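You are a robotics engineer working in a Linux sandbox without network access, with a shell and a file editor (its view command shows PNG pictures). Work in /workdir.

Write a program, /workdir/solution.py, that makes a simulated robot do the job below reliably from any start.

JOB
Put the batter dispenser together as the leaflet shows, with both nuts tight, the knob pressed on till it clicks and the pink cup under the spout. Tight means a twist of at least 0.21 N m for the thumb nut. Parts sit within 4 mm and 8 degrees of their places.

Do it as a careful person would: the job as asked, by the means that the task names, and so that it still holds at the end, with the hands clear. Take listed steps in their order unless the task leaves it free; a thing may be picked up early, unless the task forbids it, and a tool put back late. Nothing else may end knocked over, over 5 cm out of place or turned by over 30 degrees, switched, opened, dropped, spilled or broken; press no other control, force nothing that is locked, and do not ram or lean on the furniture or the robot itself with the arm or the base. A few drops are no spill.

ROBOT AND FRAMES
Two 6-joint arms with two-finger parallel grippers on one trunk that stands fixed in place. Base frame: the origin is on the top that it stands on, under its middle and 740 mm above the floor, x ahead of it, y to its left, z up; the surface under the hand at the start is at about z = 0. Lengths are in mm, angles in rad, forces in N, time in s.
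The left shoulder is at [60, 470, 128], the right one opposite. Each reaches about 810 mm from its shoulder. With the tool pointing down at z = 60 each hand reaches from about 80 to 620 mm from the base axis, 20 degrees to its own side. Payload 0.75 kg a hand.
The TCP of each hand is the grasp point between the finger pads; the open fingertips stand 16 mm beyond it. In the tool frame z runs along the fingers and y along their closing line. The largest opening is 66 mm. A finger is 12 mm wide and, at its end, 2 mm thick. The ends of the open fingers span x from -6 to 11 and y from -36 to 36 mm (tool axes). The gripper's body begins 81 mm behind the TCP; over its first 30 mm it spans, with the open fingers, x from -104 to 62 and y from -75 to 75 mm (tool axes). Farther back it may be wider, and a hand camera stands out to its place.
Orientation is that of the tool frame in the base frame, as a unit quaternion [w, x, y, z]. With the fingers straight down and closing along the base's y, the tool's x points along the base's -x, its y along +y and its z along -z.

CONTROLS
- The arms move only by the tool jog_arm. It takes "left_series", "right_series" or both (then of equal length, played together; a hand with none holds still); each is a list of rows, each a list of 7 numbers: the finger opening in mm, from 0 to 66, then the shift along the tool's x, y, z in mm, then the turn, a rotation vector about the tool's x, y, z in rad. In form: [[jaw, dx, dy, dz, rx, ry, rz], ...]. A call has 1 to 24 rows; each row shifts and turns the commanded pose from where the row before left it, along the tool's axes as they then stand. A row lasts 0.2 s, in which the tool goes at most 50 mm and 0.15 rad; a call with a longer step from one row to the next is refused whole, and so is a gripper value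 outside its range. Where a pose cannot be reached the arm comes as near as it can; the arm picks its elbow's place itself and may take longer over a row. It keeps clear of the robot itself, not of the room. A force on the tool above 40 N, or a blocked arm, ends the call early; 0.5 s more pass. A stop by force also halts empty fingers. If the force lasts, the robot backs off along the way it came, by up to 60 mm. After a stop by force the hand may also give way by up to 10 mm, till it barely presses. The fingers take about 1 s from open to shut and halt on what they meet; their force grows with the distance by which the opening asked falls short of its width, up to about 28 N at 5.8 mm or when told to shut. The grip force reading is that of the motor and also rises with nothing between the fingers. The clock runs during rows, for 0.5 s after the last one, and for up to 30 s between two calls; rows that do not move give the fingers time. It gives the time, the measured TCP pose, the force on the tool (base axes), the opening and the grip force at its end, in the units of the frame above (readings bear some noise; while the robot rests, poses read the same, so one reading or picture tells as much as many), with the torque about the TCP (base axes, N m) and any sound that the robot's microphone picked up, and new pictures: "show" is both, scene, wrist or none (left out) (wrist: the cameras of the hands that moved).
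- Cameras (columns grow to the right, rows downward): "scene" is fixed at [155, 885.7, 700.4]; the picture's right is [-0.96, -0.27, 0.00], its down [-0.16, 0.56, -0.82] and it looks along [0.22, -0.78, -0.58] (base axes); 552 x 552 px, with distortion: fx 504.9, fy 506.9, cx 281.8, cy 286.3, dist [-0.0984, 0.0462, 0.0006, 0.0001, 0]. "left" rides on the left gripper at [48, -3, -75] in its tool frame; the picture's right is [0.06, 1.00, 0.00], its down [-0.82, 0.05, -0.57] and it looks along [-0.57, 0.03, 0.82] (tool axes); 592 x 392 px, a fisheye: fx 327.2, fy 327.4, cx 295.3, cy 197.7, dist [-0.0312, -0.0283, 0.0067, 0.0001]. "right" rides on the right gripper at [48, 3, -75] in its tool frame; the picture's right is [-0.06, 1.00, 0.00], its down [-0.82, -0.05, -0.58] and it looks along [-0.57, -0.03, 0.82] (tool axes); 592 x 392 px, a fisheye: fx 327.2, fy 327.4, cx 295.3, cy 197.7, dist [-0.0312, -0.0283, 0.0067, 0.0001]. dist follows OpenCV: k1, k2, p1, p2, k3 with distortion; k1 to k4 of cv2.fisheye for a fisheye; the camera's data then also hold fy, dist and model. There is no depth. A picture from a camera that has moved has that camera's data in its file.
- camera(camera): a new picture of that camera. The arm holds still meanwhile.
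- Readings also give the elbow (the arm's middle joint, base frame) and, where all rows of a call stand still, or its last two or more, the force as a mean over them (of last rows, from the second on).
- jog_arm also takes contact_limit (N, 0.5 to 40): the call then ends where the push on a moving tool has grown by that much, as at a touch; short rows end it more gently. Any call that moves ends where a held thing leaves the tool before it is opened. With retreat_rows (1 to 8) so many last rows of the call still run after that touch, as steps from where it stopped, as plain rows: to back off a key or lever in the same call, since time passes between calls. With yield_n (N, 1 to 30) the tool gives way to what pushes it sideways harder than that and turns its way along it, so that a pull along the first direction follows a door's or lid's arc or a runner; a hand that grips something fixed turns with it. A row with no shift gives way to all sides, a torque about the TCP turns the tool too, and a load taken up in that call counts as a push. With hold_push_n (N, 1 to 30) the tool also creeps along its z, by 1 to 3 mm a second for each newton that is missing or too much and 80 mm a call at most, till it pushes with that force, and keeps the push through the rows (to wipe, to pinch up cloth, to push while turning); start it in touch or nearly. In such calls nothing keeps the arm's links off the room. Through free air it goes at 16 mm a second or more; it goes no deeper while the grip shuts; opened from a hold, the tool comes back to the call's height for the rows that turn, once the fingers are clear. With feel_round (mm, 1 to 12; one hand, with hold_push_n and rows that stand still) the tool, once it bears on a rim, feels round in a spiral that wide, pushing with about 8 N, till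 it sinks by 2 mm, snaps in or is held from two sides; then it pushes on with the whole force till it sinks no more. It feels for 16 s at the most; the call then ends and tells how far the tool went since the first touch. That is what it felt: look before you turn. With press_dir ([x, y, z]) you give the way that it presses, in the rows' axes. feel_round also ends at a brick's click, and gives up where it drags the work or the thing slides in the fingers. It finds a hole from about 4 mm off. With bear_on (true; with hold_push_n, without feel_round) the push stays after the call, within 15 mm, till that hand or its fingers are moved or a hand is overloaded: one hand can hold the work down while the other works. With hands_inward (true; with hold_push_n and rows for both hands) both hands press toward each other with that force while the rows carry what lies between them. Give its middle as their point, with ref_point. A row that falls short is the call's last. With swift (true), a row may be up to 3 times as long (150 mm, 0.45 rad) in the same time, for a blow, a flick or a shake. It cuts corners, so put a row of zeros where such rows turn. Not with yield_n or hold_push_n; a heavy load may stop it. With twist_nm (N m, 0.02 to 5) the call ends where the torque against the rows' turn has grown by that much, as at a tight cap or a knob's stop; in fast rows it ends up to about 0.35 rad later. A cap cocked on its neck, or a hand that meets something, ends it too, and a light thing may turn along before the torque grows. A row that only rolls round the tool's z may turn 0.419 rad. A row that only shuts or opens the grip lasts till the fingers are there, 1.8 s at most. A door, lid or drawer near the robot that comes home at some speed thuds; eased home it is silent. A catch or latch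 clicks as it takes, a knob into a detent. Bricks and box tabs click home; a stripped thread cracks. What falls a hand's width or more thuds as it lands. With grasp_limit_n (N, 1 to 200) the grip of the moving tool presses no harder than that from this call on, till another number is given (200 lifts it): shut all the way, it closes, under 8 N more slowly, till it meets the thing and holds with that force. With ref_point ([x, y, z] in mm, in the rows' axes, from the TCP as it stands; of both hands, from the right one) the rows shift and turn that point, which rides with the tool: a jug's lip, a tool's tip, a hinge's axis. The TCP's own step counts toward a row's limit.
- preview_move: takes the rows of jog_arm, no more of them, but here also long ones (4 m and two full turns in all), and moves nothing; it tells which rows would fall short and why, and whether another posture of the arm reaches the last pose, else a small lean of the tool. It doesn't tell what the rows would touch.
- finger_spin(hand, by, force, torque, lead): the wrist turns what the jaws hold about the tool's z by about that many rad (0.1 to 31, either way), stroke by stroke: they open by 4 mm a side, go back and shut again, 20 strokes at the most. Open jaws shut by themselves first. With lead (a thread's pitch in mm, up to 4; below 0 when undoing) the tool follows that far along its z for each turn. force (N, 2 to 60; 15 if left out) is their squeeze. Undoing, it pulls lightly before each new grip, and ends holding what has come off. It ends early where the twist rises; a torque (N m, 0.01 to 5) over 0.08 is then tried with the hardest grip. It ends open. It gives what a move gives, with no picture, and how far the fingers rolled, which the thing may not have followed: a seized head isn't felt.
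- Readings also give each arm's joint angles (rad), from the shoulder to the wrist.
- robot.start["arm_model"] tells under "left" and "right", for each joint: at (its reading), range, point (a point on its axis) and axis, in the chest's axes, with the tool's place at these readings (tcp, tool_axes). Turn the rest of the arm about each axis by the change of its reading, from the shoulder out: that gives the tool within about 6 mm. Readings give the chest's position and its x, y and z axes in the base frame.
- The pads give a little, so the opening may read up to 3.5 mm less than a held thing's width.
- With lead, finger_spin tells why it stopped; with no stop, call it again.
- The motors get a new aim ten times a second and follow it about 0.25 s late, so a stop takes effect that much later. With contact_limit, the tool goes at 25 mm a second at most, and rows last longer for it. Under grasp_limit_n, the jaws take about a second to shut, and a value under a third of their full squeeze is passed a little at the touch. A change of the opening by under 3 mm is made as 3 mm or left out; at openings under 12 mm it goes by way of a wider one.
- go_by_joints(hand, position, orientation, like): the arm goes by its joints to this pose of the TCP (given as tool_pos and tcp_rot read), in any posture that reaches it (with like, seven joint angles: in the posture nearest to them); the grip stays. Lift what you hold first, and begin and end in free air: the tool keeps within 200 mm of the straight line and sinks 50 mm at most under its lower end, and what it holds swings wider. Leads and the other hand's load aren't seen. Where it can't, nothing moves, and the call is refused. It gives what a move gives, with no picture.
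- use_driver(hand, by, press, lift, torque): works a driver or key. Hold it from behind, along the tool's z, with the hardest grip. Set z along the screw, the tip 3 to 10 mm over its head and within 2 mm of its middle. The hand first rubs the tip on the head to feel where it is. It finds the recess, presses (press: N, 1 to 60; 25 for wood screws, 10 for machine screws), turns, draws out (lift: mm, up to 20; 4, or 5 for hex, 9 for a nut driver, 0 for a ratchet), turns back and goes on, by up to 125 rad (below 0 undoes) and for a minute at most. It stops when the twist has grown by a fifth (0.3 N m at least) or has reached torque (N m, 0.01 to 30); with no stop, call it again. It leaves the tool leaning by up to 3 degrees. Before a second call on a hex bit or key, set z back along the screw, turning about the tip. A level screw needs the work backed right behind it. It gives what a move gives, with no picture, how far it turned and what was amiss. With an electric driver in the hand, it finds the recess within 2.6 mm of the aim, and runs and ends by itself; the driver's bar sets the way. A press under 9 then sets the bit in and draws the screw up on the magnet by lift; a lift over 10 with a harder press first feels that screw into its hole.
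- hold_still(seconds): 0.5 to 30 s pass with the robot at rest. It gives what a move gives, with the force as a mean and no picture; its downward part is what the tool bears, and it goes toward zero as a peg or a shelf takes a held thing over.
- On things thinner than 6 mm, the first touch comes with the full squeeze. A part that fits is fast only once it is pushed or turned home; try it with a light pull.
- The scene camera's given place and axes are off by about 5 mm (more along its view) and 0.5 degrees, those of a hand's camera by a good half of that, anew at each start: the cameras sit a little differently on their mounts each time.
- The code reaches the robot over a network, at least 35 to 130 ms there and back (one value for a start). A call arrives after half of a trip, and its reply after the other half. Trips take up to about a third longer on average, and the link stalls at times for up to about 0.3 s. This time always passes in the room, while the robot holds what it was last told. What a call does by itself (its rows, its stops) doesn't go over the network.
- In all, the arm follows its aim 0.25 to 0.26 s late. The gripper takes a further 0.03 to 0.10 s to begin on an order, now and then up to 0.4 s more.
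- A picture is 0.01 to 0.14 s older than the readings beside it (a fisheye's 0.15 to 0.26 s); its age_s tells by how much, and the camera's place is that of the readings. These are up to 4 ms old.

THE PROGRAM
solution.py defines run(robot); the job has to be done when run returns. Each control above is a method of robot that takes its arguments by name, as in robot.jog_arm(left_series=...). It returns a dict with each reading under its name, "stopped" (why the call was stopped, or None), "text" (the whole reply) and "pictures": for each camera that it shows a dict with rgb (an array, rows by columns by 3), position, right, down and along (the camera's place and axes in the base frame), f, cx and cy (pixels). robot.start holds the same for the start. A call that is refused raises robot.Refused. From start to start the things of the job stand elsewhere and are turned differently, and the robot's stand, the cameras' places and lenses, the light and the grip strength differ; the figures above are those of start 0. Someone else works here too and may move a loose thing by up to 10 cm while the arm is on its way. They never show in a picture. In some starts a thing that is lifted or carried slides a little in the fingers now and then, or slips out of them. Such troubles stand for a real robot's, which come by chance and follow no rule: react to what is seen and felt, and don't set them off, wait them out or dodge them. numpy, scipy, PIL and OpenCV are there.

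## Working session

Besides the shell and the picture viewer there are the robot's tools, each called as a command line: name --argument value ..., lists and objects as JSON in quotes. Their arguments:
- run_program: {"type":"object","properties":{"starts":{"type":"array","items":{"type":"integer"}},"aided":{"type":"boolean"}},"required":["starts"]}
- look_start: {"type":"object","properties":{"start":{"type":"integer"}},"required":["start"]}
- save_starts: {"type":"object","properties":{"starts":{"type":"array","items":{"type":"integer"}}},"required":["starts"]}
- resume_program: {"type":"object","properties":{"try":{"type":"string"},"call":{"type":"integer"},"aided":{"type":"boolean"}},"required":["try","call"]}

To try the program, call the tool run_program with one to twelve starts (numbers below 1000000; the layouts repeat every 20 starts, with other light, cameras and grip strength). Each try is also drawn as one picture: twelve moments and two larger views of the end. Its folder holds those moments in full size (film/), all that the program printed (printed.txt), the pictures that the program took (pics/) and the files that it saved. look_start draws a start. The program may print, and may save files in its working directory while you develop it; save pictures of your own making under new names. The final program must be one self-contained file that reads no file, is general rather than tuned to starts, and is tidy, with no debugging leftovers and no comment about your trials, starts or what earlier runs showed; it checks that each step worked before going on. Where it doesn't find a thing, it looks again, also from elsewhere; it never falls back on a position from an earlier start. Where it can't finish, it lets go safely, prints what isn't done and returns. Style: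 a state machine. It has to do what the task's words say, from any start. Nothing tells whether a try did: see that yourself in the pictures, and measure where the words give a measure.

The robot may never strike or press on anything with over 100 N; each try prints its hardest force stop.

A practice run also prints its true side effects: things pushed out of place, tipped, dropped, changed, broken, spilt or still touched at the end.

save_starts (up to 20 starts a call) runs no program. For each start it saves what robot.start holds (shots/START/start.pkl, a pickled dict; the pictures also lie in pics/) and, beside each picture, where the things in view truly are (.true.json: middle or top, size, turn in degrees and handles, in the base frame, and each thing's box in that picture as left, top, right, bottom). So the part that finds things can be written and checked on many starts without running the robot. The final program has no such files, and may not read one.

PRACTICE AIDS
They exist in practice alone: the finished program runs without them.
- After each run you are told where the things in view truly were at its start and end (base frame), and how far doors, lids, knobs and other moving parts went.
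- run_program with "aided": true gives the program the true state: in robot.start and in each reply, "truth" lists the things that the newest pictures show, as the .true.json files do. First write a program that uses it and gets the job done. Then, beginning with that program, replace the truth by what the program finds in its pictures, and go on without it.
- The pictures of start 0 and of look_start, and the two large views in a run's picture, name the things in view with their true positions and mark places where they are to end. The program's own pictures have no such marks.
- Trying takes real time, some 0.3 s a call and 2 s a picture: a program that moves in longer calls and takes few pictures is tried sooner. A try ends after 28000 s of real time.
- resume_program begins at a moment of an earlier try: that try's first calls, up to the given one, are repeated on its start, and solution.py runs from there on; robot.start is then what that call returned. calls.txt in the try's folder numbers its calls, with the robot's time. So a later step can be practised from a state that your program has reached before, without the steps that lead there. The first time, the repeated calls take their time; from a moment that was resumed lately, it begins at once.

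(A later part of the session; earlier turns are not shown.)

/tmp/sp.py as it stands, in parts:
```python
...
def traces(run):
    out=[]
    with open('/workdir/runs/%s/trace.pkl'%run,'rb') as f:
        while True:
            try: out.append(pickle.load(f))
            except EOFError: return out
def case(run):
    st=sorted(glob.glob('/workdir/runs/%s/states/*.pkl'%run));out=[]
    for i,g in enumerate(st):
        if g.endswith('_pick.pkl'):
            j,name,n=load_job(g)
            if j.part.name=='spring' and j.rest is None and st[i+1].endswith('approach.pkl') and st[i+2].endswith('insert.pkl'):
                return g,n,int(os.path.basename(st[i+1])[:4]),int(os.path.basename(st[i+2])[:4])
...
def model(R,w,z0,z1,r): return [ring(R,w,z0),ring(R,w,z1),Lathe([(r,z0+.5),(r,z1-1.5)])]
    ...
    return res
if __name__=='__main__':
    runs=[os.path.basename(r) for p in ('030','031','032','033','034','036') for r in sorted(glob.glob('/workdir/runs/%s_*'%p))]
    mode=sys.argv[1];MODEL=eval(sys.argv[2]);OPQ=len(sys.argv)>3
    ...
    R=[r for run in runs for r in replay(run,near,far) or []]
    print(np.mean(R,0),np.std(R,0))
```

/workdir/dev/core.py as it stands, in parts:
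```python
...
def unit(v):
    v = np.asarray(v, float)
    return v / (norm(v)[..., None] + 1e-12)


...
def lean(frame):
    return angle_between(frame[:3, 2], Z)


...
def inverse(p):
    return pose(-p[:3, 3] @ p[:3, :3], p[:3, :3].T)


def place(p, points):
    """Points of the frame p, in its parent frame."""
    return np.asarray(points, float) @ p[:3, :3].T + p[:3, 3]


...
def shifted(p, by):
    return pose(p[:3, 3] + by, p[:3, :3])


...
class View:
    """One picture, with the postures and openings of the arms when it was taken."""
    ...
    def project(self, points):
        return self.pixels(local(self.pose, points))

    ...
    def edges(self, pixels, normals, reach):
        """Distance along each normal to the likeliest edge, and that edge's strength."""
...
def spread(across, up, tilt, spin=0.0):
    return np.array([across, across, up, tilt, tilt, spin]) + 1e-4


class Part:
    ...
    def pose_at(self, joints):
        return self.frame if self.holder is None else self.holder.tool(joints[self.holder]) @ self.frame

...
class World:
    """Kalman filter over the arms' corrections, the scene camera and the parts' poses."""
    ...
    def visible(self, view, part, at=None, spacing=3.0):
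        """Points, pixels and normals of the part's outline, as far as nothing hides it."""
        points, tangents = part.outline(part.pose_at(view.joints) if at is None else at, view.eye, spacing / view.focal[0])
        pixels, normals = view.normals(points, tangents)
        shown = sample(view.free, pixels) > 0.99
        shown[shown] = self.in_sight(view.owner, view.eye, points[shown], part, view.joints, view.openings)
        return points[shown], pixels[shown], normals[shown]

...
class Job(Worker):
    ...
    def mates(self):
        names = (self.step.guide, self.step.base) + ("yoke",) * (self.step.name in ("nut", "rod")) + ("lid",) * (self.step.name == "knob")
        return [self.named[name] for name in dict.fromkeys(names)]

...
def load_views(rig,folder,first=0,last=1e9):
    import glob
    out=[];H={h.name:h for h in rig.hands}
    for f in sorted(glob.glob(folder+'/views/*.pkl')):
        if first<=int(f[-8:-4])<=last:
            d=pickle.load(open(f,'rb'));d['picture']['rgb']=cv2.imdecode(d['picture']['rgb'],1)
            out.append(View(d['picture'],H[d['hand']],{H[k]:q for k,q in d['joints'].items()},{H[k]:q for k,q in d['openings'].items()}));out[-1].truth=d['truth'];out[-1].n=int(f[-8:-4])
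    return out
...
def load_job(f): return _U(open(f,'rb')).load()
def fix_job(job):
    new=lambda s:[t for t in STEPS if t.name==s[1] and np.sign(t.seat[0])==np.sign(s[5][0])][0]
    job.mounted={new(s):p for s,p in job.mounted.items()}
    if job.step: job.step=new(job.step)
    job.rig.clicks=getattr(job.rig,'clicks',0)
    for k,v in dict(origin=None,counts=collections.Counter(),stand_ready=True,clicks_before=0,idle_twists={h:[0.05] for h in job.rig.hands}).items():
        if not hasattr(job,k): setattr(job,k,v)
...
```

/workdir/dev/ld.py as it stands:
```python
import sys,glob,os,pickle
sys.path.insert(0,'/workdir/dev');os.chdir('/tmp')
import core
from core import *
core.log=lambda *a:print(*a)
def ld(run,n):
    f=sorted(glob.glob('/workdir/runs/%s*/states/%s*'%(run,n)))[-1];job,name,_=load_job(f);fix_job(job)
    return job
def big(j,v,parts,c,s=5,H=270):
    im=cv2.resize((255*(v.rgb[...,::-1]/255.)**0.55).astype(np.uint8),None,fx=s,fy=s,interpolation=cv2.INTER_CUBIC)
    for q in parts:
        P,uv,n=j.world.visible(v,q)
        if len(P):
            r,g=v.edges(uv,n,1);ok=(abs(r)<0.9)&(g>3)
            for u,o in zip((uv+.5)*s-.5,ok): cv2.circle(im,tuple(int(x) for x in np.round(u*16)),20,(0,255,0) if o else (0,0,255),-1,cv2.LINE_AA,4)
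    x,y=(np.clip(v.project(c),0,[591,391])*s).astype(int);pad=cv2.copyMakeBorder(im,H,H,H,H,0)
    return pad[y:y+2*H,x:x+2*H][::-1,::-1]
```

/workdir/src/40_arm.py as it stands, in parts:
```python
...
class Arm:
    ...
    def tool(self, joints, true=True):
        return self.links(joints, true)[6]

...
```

View /workdir/view/a.jpg

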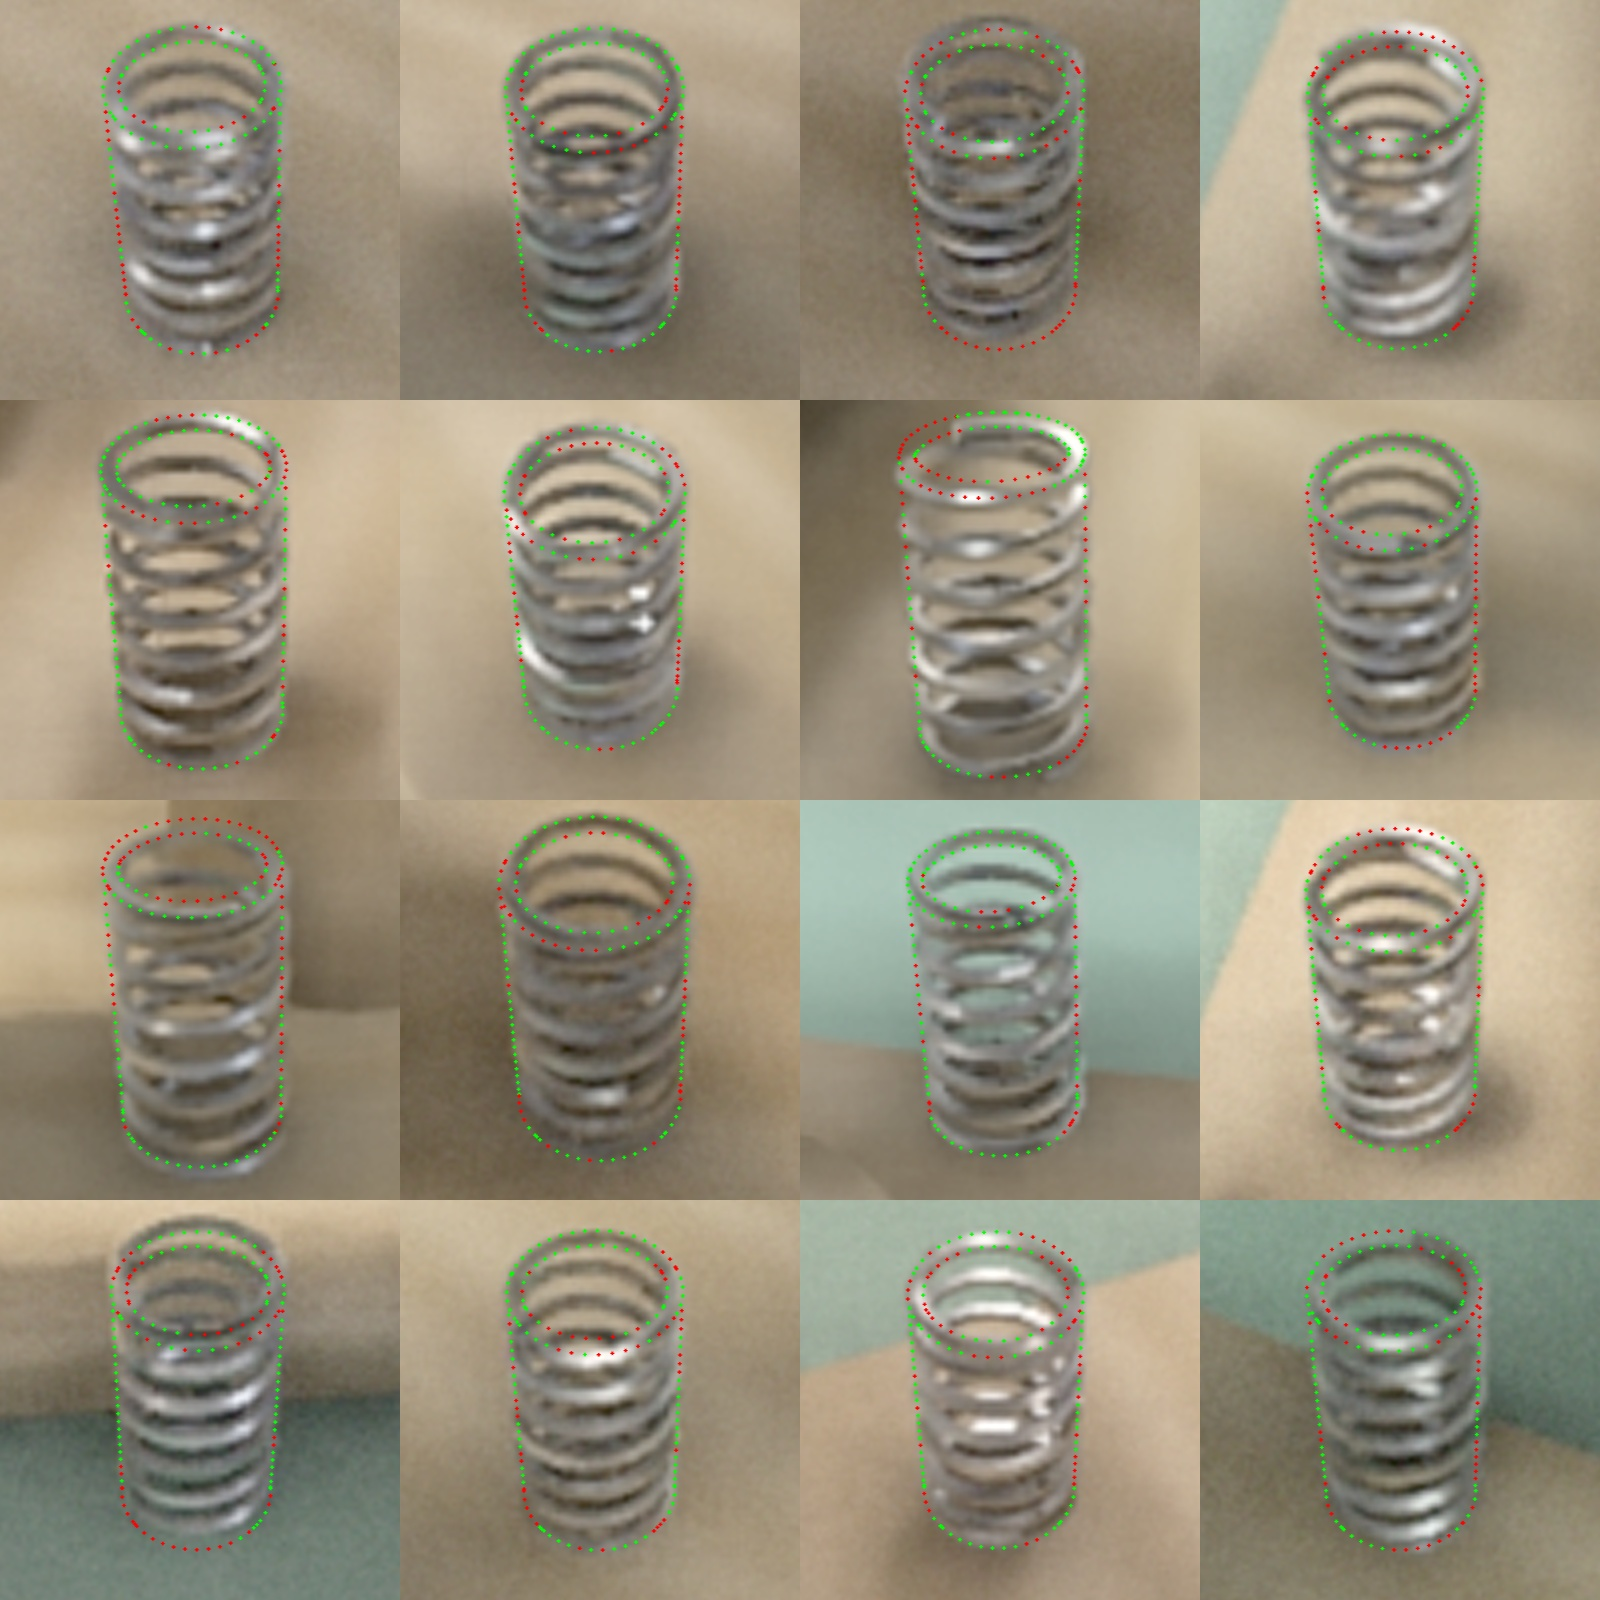

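```bash
cd /workdir; python3 - <<'E'
s=open('/tmp/sp.py').read()
s=s.replace("if __name__=='__main__':","""_m=View.match
GL=[True]
def match(s,p,n,search,glint): return _m(s,p,n,search,glint and GL[0])
View.match=match
if __name__=='__main__':
    GL[0]=int(sys.argv[3])""")
open('/tmp/sp.py','w').write(s)
E
export OMP_NUM_THREADS=1; for M in 6.8,.7,.9,27,7.45; do for mode in tight old; do (python3 /tmp/sp.py $mode $M 0 > /tmp/old.txt 2>&1 &  python3 /tmp/sp.py $mode $M 1 > /tmp/none.txt 2>&1; wait); echo $M $mode; cut -c 1-11,21-120 /tmp/old.txt; tail -1 /tmp/none.txt; done; done
```

```text
6.8,.7,.9,27,7.45 tight
031_start410 sup [77. 66. 76.] moved [ 0.2  0.1 -0. ] err [ 2.3  0.8 -1.4  1.9  0.1 -1.3]
031_start470 sup [64. 67. 68.] moved [-0.2 -0.2  0.8] err [ 0.4  0.6 -0.4  0.2  0.4  0. ]
031_start490 sup [74. 60. 58.] moved [ 0.  -0.  -0.2] err [ 2.5 -0.  -2.   2.1 -0.5 -2.1]
032_start67 sup [72. 46. 41.] moved [-0.3 -0.3 -0.5] err [ 2.2 -0.4 -2.1  3.   0.2 -2.5]
033_start80 sup [60. 59. 65.] moved [-0.3  0.2  1. ] err [ 2.6  0.9 -1.4  1.8  0.8 -1.6]
033_start87 sup [66. 65. 73.] moved [-0.2  0.1  0.9] err [ 0.8  0.7 -0.8  1.   0.6 -0.9]
033_start90 sup [38. 46. 41.] moved [ 0.1 -0.1 -0.1] err [ 2.   0.1 -1.4  2.1 -0.1 -0.5]
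034_start100 sup [67. 52. 56.] moved [-0.2  0.3 -0.3] err [ 3.2  0.9 -1.8  2.9  0.1 -1.7]
034_start110 sup [75. 40. 43.] moved [-0.4  0.1 -0.4] err [ 2.7  1.  -0.4  2.5  0.6 -0.2]
036_start120 sup [70. 69. 64.] moved [-0.1 -0.1  0.6] err [ 0.5 -0.2 -0.2  0.4  0.6 -0.9]
036_start120 sup [47. 60. 54.] moved [ 0.5  0.4 -0.3] err [ 2.4  0.7 -3.   2.5  0.6 -2.6]
036_start120 sup [54. 52. 63.] moved [-0.   0.2  0.6] err [ 2.9  0.1 -1.7  2.2  0.6 -1.2]
036_start120 sup [71. 70. 63.] moved [ 0.4 -0.3  0.5] err [ 1.1  0.3 -1.1  0.9  0.6 -1.1]
036_start120 sup [72. 71. 72.] moved [-0.4 -0.   0.4] err [ 0.2 -0.2 -0.5  0.8 -0.6 -0.5]
036_start130 sup [42. 52. 63.] moved [ 0.4 -0.4  0.5] err [-0.4  0.2 -0.7 -0.4  0.7 -1.5]
036_start130 sup [45. 52. 54.] moved [-0.2  0.4  0.1] err [ 0.3  0.4 -1.5 -0.1  0.4 -1.5]
036_start130 sup [72. 54. 50.] moved [0.2 0.1 0.6] err [ 3.8  1.3 -2.   3.2  1.2 -1.6]
[ 1.6  0.4 2 0.5 0.7]
[ 1.4  0.3 -1.6] [1.3 0.5 0.7]
6.8,.7,.9,27,7.45 old
031_start410 sup [76. 66. 73.] moved [ 0.3  0.1 -0.1] err [ 2.4  0.9 -1.5  1.9  0.1 -1.4]
031_start470 sup [71. 70. 70.] moved [-0.5  0.4  1.8] err [-0.   0.5 -0.2 -0.2  0.6  0.3]
031_start490 sup [79. 69. 71.] moved [-0.7 -0.5  1.3] err [ 1.  -0.1 -0.9  0.1 -0.5 -0.5]
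032_start67 sup [70. 60. 57.] moved [ 0.7 -1.5  1.5] err [ 0.1 -0.2 -0.4  0.7 -0.1 -0.3]
033_start80 sup [66. 74. 70.] moved [ 0.5 -1.5  2.2] err [ 0.2  1.   0.3 -0.4  0.9 -0.1]
033_start87 sup [65. 65. 76.] moved [-0.4 -0.1  1.4] err [ 0.7  0.6 -0.7  1.   0.4 -0.8]
033_start90 sup [57. 56. 54.] moved [-0.8  3.4 -1.8] err [ 3.4  0.4 -2.2  6.3  0.4 -2.1]
034_start100 sup [81. 73. 80.] moved [-2.8 -2.   1.6] err [ 0.1  0.7  0.  -0.7 -0.1  0.2]
034_start110 sup [88. 72. 73.] moved [-2.8 -0.1 -0.1] err [-0.3  1.3 -0.4 -0.1  1.   0.2]
036_start120 sup [85. 72. 70.] moved [-0.5 -0.2  1. ] err [ 0.3 -0.2 -0.   0.2  0.6 -0.7]
036_start120 sup [77. 66. 80.] moved [-1.4  0.1  1.6] err [ 2.7  0.8 -1.6  0.6  0.8 -0.4]
036_start120 sup [65. 72. 69.] moved [-0.2 -1.   1.5] err [ 1.7  0.5 -0.6  0.9  0.8 -0.6]
036_start120 sup [78. 64. 68.] moved [ 1.8 -0.1 -1.9] err [ 2.6  0.5 -3.4  2.5  1.  -3.6]
036_start120 sup [71. 80. 75.] moved [-0.7 -0.2  0.7] err [-0.1 -0.1 -0.4  0.6 -0.6 -0.4]
036_start130 sup [54. 63. 70.] moved [-0.   0.1  1.2] err [ 1.2  0.1 -1.7 -1.1  0.7 -1. ]
036_start130 sup [63. 55. 47.] moved [ 1.9  1.1 -0.7] err [ 2.4 -0.6 -2.4  1.7 -0.4 -2.6]
036_start130 sup [82. 67. 62.] moved [ 1.1 -0.   0.5] err [ 4.1  1.3 -2.   3.6  1.2 -1.7]
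[ 1.2  0.4 6 0.5 1. ]
[ 1.2  0.3 -1.4] [1.3 0.6 1.1]
```

```bash
cd /workdir; cat > /tmp/ls.py <<'E'
exec(open('/tmp/sp.py').read().split("if __name__")[0])
GL[0]=0;MODEL=eval(sys.argv[1]);core.SEEN=.2
runs=[os.path.basename(r) for p in ('031','032','033','034','036') for r in sorted(glob.glob('/workdir/runs/%s_*'%p))]
ims=[];E=[];pics=[]
for run in runs:
    c=os.path.exists('/workdir/runs/%s/trace.pkl'%run) and case(run)
    if not c: continue
    g,a,b,e=c;j,_,_=load_job(g.replace('%04d_pick'%a,'%04d_insert'%e));fix_job(j);part,hand=j.part,j.plan.hand;part.solids=model(*MODEL)
    vs=load_views(j.rig,'/workdir/runs/'+run,a+1,e)[-2:]
    j.world.fit(vs,j.mates())
    tr={t['name'].split()[-1]:t for v in vs for t in v.truth};rod=j.named['rod'];tool=hand.tool(vs[0].joints[hand]);side=tool[:3,1];fw=np.cross(side,Z)
    true=place(rod.frame,rod.middle)+np.array(tr['spring']['centre'])-tr['rod']['centre']
    at=part.pose_at(vs[0].joints);d=true-place(at,part.middle);at=shifted(at,d-side*(d@side))
    st=np.arange(-5,5.1,.5);L=np.zeros((2,21,21));cnt=[]
    for k,v in enumerate(vs):
        P,uv,n=j.world.visible(v,part,at);cnt.append(len(P))
        for iz,z in enumerate(st):
            for ix,x in enumerate(st):
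                m,s=v.edges(v.project(P+x*fw+z*Z),n,1.);L[k,iz,ix]=np.mean(np.exp(-(m/.7)**2)*s/(s+4)) if len(P) else 0
    both=(L[0]*cnt[0]+L[1]*cnt[1])/sum(cnt)
    am=lambda A:(st[A.argmax()%21],st[A.argmax()//21])
    print(run,cnt,am(L[0]),am(L[1]),am(both),tr['spring']['tilt'],'lean %.0f'%(lean(at)/DEG));E.append(am(both))
    ims.append(np.vstack([cv2.resize(((A-A.min())/(np.ptp(A)+1e-9))**2*255,None,fx=5,fy=5,interpolation=0)[::-1] for A in (L[0],L[1],both)]))
    part.frame=inverse(tool)@at
    pics.append(np.vstack([big(j,v,[part],place(at,part.middle),s,150) for v,s in zip(vs,(3,5))]))
print(np.mean(E,0),np.std(E,0))
cv2.imwrite('/workdir/view/b.jpg',np.hstack(ims))
cv2.imwrite('/workdir/view/a.jpg',np.vstack([np.hstack(pics[i:i+6]) for i in (0,6,11)]))
E
OMP_NUM_THREADS=1 python3 /tmp/ls.py 6.8,.7,.9,27,7.45
```

```text
031_start41 [90, 24] (np.float64(2.0), np.float64(-1.5)) (np.float64(-0.5), np.float64(-1.5)) (np.float64(2.0), np.float64(-1.5)) 1 lean 1
031_start47 [83, 31] (np.float64(4.5), np.float64(-4.5)) (np.float64(0.0), np.float64(0.0)) (np.float64(0.0), np.float64(0.5)) 2 lean 0
031_start49 [84, 23] (np.float64(-1.5), np.float64(0.5)) (np.float64(-0.5), np.float64(-1.5)) (np.float64(-1.5), np.float64(0.5)) 1 lean 0
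032_start67 [86, 16] (np.float64(5.0), np.float64(-3.5)) (np.float64(1.5), np.float64(1.0)) (np.float64(-1.0), np.float64(1.0)) 4 lean 1
033_start80 [105, 15] (np.float64(4.5), np.float64(-3.0)) (np.float64(0.0), np.float64(0.0)) (np.float64(4.5), np.float64(-3.0)) 2 lean 0
033_start87 [93, 21] (np.float64(4.5), np.float64(-4.0)) (np.float64(1.0), np.float64(2.5)) (np.float64(1.0), np.float64(-1.0)) 0 lean 1
033_start90 [121, 69] (np.float64(1.5), np.float64(0.5)) (np.float64(1.5), np.float64(0.0)) (np.float64(1.5), np.float64(0.5)) 3 lean 1
034_start104 [86, 20] (np.float64(4.5), np.float64(-3.0)) (np.float64(-1.5), np.float64(0.0)) (np.float64(1.0), np.float64(-1.0)) 2 lean 1
034_start119 [111, 36] (np.float64(4.0), np.float64(-1.5)) (np.float64(-0.5), np.float64(0.5)) (np.float64(-0.5), np.float64(0.5)) 5 lean 1
036_start121 [93, 29] (np.float64(5.0), np.float64(-4.0)) (np.float64(0.5), np.float64(0.0)) (np.float64(0.0), np.float64(-0.5)) 3 lean 2
036_start122 [102, 19] (np.float64(4.0), np.float64(-2.0)) (np.float64(0.5), np.float64(-0.5)) (np.float64(1.0), np.float64(-0.5)) 3 lean 2
036_start127 [92, 17] (np.float64(3.5), np.float64(-2.5)) (np.float64(1.0), np.float64(-0.5)) (np.float64(3.5), np.float64(-2.5)) 2 lean 0
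036_start128 [83, 27] (np.float64(1.5), np.float64(-3.0)) (np.float64(-0.5), np.float64(2.5)) (np.float64(-1.0), np.float64(0.0)) 1 lean 2
036_start129 [91, 17] (np.float64(2.0), np.float64(-1.0)) (np.float64(0.0), np.float64(-1.0)) (np.float64(0.5), np.float64(0.0)) 2 lean 0
036_start132 [86, 26] (np.float64(-3.0), np.float64(-5.0)) (np.float64(-1.0), np.float64(-1.0)) (np.float64(-1.0), np.float64(-1.0)) 2 lean 1
036_start133 [86, 27] (np.float64(5.0), np.float64(-5.0)) (np.float64(-0.5), np.float64(4.5)) (np.float64(-0.5), np.float64(4.5)) 1 lean 1
036_start139 [110, 27] (np.float64(5.0), np.float64(-2.5)) (np.float64(0.0), np.float64(0.5)) (np.float64(-0.5), np.float64(0.0)) 1 lean 1
[ 0.5 -0.2] [1.6 1.6][ WARN:0@5.552] global loadsave.cpp:1063 imwrite_ Unsupported depth image for selected encoder is fallbacked to CV_8U.
```

View /workdir/view/a.jpg

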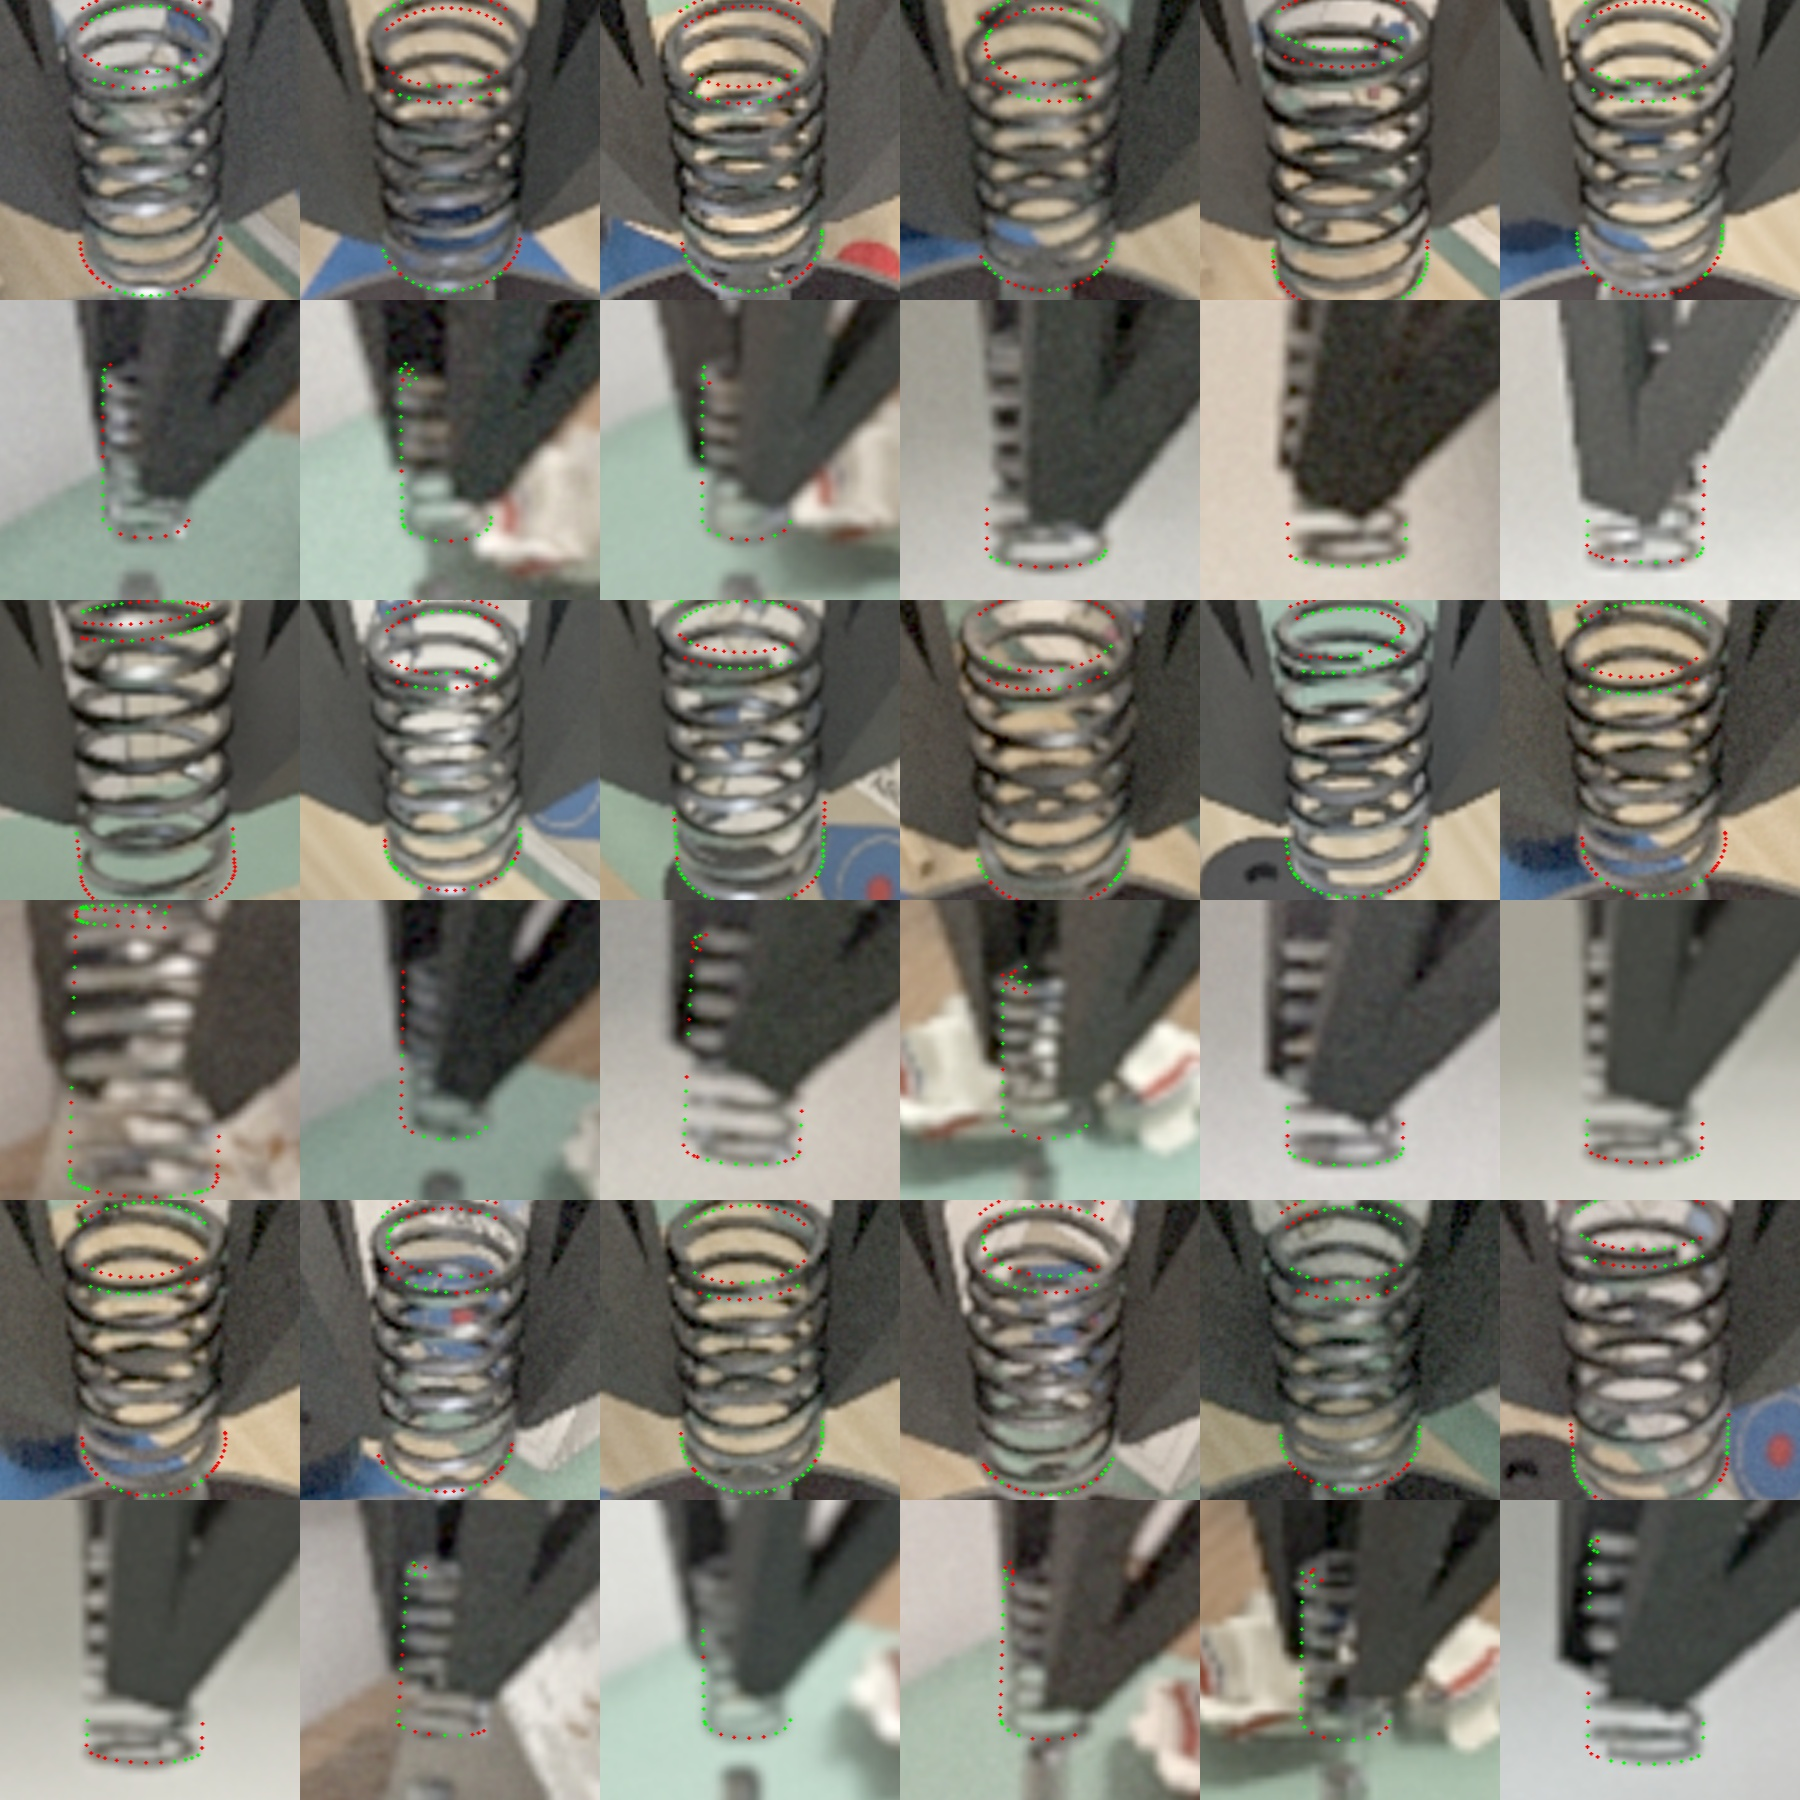

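```bash
cd /workdir; python3 - <<'E'
s=open('/tmp/sp.py').read()
s=s.replace("if __name__=='__main__':","""_e=World.edge_terms
OWN=[1.]
def edge_terms(s,view,parts,reach,search):
    rows=[]
    for p in parts:
        for sl,mo,mi,w in _e(s,view,[p],reach,search):
            if p.name=='spring' and p.holder is view.owner:
                if OWN[0]>=0: w=w*OWN[0]
                else:
                    c=place(p.pose_at(view.joints),p.middle);ray=unit(c-view.eye);sl=sl-np.outer(sl[:,:3]@ray,np.r_[ray,np.cross(c,ray)])
            rows.append((sl,mo,mi,w))
    return rows
World.edge_terms=edge_terms
if __name__=='__main__':
    OWN[0]=float(sys.argv[4])""")
s=s.replace("none=(","mid=(spread(1,1,.01,.005),None),none=(")
s=s.replace("print(np.mean(R,0),np.std(R,0))","print(sys.argv[1:],'%.2f %.2f'%(np.mean(R,0)[0],np.std(R,0)[0]),np.mean(R,0),np.std(R,0),np.sort(np.array(R)[1::2,0]))")
open('/tmp/sp.py','w').write(s)
E
export OMP_NUM_THREADS=1; for M in 6.8,.7,1.35,26.6,7.45 6.7,.65,1.35,26.6,7.35 6.7,.65,1.6,26.2,7.3 ; do for G in 0 1; do echo "none $M $G 0"; done; done | xargs -P2 -L1 sh -c 'python3 /tmp/sp.py $0 $1 $2 $3 | tail -1'
```

```text
['none', '6.8,.7,1.35,26.6,7.45', '0', '0'] 1.79 1.11 [ 1.8  0.3 -1.5] [1.1 0.5 0.6] [-0.7 -0.3  0.1  1.   1.1  1.5  1.8  2.   2.   2.3  2.4  2.4  2.4  2.4  2.5  2.6  3.3]
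['none', '6.8,.7,1.35,26.6,7.45', '1', '0'] 1.18 1.10 [ 1.2  0.2 -1.5] [1.1 0.5 0.6] [-0.7 -0.6 -0.3  0.6  0.6  0.6  0.9  0.9  1.   1.   1.2  1.3  2.1  2.4  2.5  2.5  2.5]
['none', '6.7,.65,1.35,26.6,7.35', '0', '0'] 1.76 1.13 [ 1.8  0.3 -1.5] [1.1 0.5 0.6] [-1.1  0.2  0.9  1.   1.1  1.5  1.6  1.8  1.9  1.9  1.9  2.1  2.4  2.5  2.6  2.6  3.7]
['none', '6.7,.65,1.35,26.6,7.35', '1', '0'] 0.73 0.93 [ 0.7  0.3 -1.5] [0.9 0.5 0.6] [-1.1 -0.7 -0.2  0.1  0.4  0.4  0.4  0.5  0.5  0.5  0.9  0.9  1.   1.   1.6  1.9  2.4]
['none', '6.7,.65,1.6,26.2,7.3', '0', '0'] 1.61 1.47 [ 1.6  0.3 -1.5] [1.5 0.5 0.6] [-1.1 -0.   0.1  0.3  0.6  0.8  0.9  1.   1.5  1.8  1.9  2.   2.7  2.9  2.9  3.9  3.9]
['none', '6.7,.65,1.6,26.2,7.3', '1', '0'] 0.69 1.23 [ 0.7  0.3 -1.5] [1.2 0.5 0.5] [-1.7 -1.1 -0.2 -0.2 -0.1 -0.1  0.1  0.2  0.5  0.8  0.9  1.   1.2  1.6  1.9  2.6  3. ]
```

```bash
cd /workdir; export OMP_NUM_THREADS=1; for M in 6.7,.65,1.35,26.6,7.35  ; do for G in 0 1; do for O in 0 0.1 -1 1; do for m in mid old; do echo "$m $M $G $O"; done; done; done; done | xargs -P2 -L1 sh -c 'python3 /tmp/sp.py $0 $1 $2 $3 | tail -1'
```

```text
['mid', '6.7,.65,1.35,26.6,7.35', '0', '0'] 1.32 1.24 [ 1.3  0.4 -1. ] [1.2 0.6 0.6] [-1.  -0.1  0.3  0.3  0.4  0.4  0.4  0.9  0.9  0.9  1.7  1.8  1.8  2.1  2.6  2.6  4.1]
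['old', '6.7,.65,1.35,26.6,7.35', '0', '0'] 1.08 1.35 [ 1.1  0.5 -0.9] [1.3 0.8 0.9] [-1.2 -0.5 -0.1 -0.1 -0.   0.   0.3  0.4  0.7  0.8  0.8  0.9  1.5  2.1  2.8  3.   3.5]
['mid', '6.7,.65,1.35,26.6,7.35', '0', '0.1'] 1.29 1.27 [ 1.3  0.4 -1. ] [1.3 0.5 0.6] [-0.7 -0.2  0.1  0.2  0.3  0.3  0.4  0.7  0.9  1.6  1.8  1.9  1.9  2.2  2.4  2.5  4.3]
['mid', '6.7,.65,1.35,26.6,7.35', '0', '-1'] 1.13 1.27 [ 1.1  0.5 -1. ] [1.3 0.5 0.5] [-0.6 -0.2 -0.1 -0.   0.3  0.5  0.5  0.9  1.1  1.1  1.1  1.3  1.7  1.8  1.9  2.5  4.4]
['old', '6.7,.65,1.35,26.6,7.35', '0', '0.1'] 0.62 1.17 [ 0.6  0.5 -0.6] [1.2 0.4 1. ] [-0.9 -0.5 -0.2 -0.2 -0.1 -0.1 -0.   0.   0.2  0.3  0.3  0.4  0.7  0.8  0.9  2.8  3.3]
['mid', '6.7,.65,1.35,26.6,7.35', '0', '1'] 1.29 1.22 [ 1.3  0.5 -1.2] [1.2 0.5 0.6] [-0.5 -0.1  0.1  0.4  0.4  0.4  0.4  1.   1.1  1.1  1.7  1.7  2.   2.1  2.1  2.3  4.6]
['old', '6.7,.65,1.35,26.6,7.35', '0', '-1'] 0.63 1.04 [ 0.6  0.6 -0.6] [1.  0.5 0.7] [-0.8 -0.6 -0.4 -0.2 -0.2 -0.   0.1  0.3  0.4  0.6  0.7  0.7  0.9  1.3  1.8  2.   2.8]
['old', '6.7,.65,1.35,26.6,7.35', '0', '1'] 0.98 1.40 [ 1.   0.5 -1. ] [1.4 0.5 1. ] [-1.1 -0.4 -0.1  0.   0.   0.3  0.4  0.5  0.7  0.7  0.9  0.9  1.1  1.1  3.   3.3  4.6]
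['mid', '6.7,.65,1.35,26.6,7.35', '1', '0'] 0.53 0.94 [ 0.5  0.3 -1.2] [0.9 0.6 0.6] [-1.  -0.5 -0.3 -0.3 -0.1 -0.1  0.1  0.2  0.2  0.2  0.8  0.8  0.9  1.1  1.4  1.9  2.6]
['mid', '6.7,.65,1.35,26.6,7.35', '1', '0.1'] 0.53 0.92 [ 0.5  0.3 -1.3] [0.9 0.6 0.5] [-1.2 -0.2 -0.2 -0.2 -0.   0.1  0.1  0.1  0.3  0.6  0.7  0.7  0.7  0.9  1.4  2.   2.5]
['old', '6.7,.65,1.35,26.6,7.35', '1', '0'] 0.33 0.78 [ 0.3  0.2 -0.9] [0.8 0.6 0.6] [-0.8 -0.5 -0.5 -0.3 -0.3 -0.1 -0.1 -0.1  0.1  0.2  0.2  0.3  0.5  0.9  0.9  1.   1.9]
['mid', '6.7,.65,1.35,26.6,7.35', '1', '-1'] 0.39 0.79 [ 0.4  0.4 -1. ] [0.8 0.5 0.4] [-0.9 -0.4 -0.3 -0.1 -0.1 -0.1  0.1  0.1  0.2  0.2  0.2  0.3  0.3  0.8  0.9  1.5  2.1]
['old', '6.7,.65,1.35,26.6,7.35', '1', '0.1'] 0.35 0.74 [ 0.3  0.4 -1. ] [0.7 0.6 0.6] [-0.8 -0.5 -0.3 -0.2 -0.1 -0.   0.1  0.1  0.1  0.1  0.4  0.5  0.5  0.6  0.7  0.8  1.9]
['mid', '6.7,.65,1.35,26.6,7.35', '1', '1'] 0.82 0.95 [ 0.8  0.3 -1.4] [1.  0.5 0.8] [-0.4 -0.1  0.   0.1  0.2  0.2  0.3  0.3  0.4  0.4  0.4  0.8  0.9  1.7  1.7  2.5  2.8]
['old', '6.7,.65,1.35,26.6,7.35', '1', '-1'] 0.26 0.83 [ 0.3  0.4 -0.8] [0.8 0.6 0.5] [-1.2 -1.2 -0.5 -0.4 -0.2 -0.1 -0.   0.1  0.1  0.2  0.4  0.4  0.4  0.7  0.8  1.   2.2]
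['old', '6.7,.65,1.35,26.6,7.35', '1', '1'] 0.91 1.16 [ 0.9  0.3 -1.4] [1.2 0.5 1. ] [-1.2 -0.5 -0.3 -0.2 -0.2 -0.   0.1  0.5  0.7  0.8  0.8  1.5  1.6  1.7  2.4  2.8  3. ]
```

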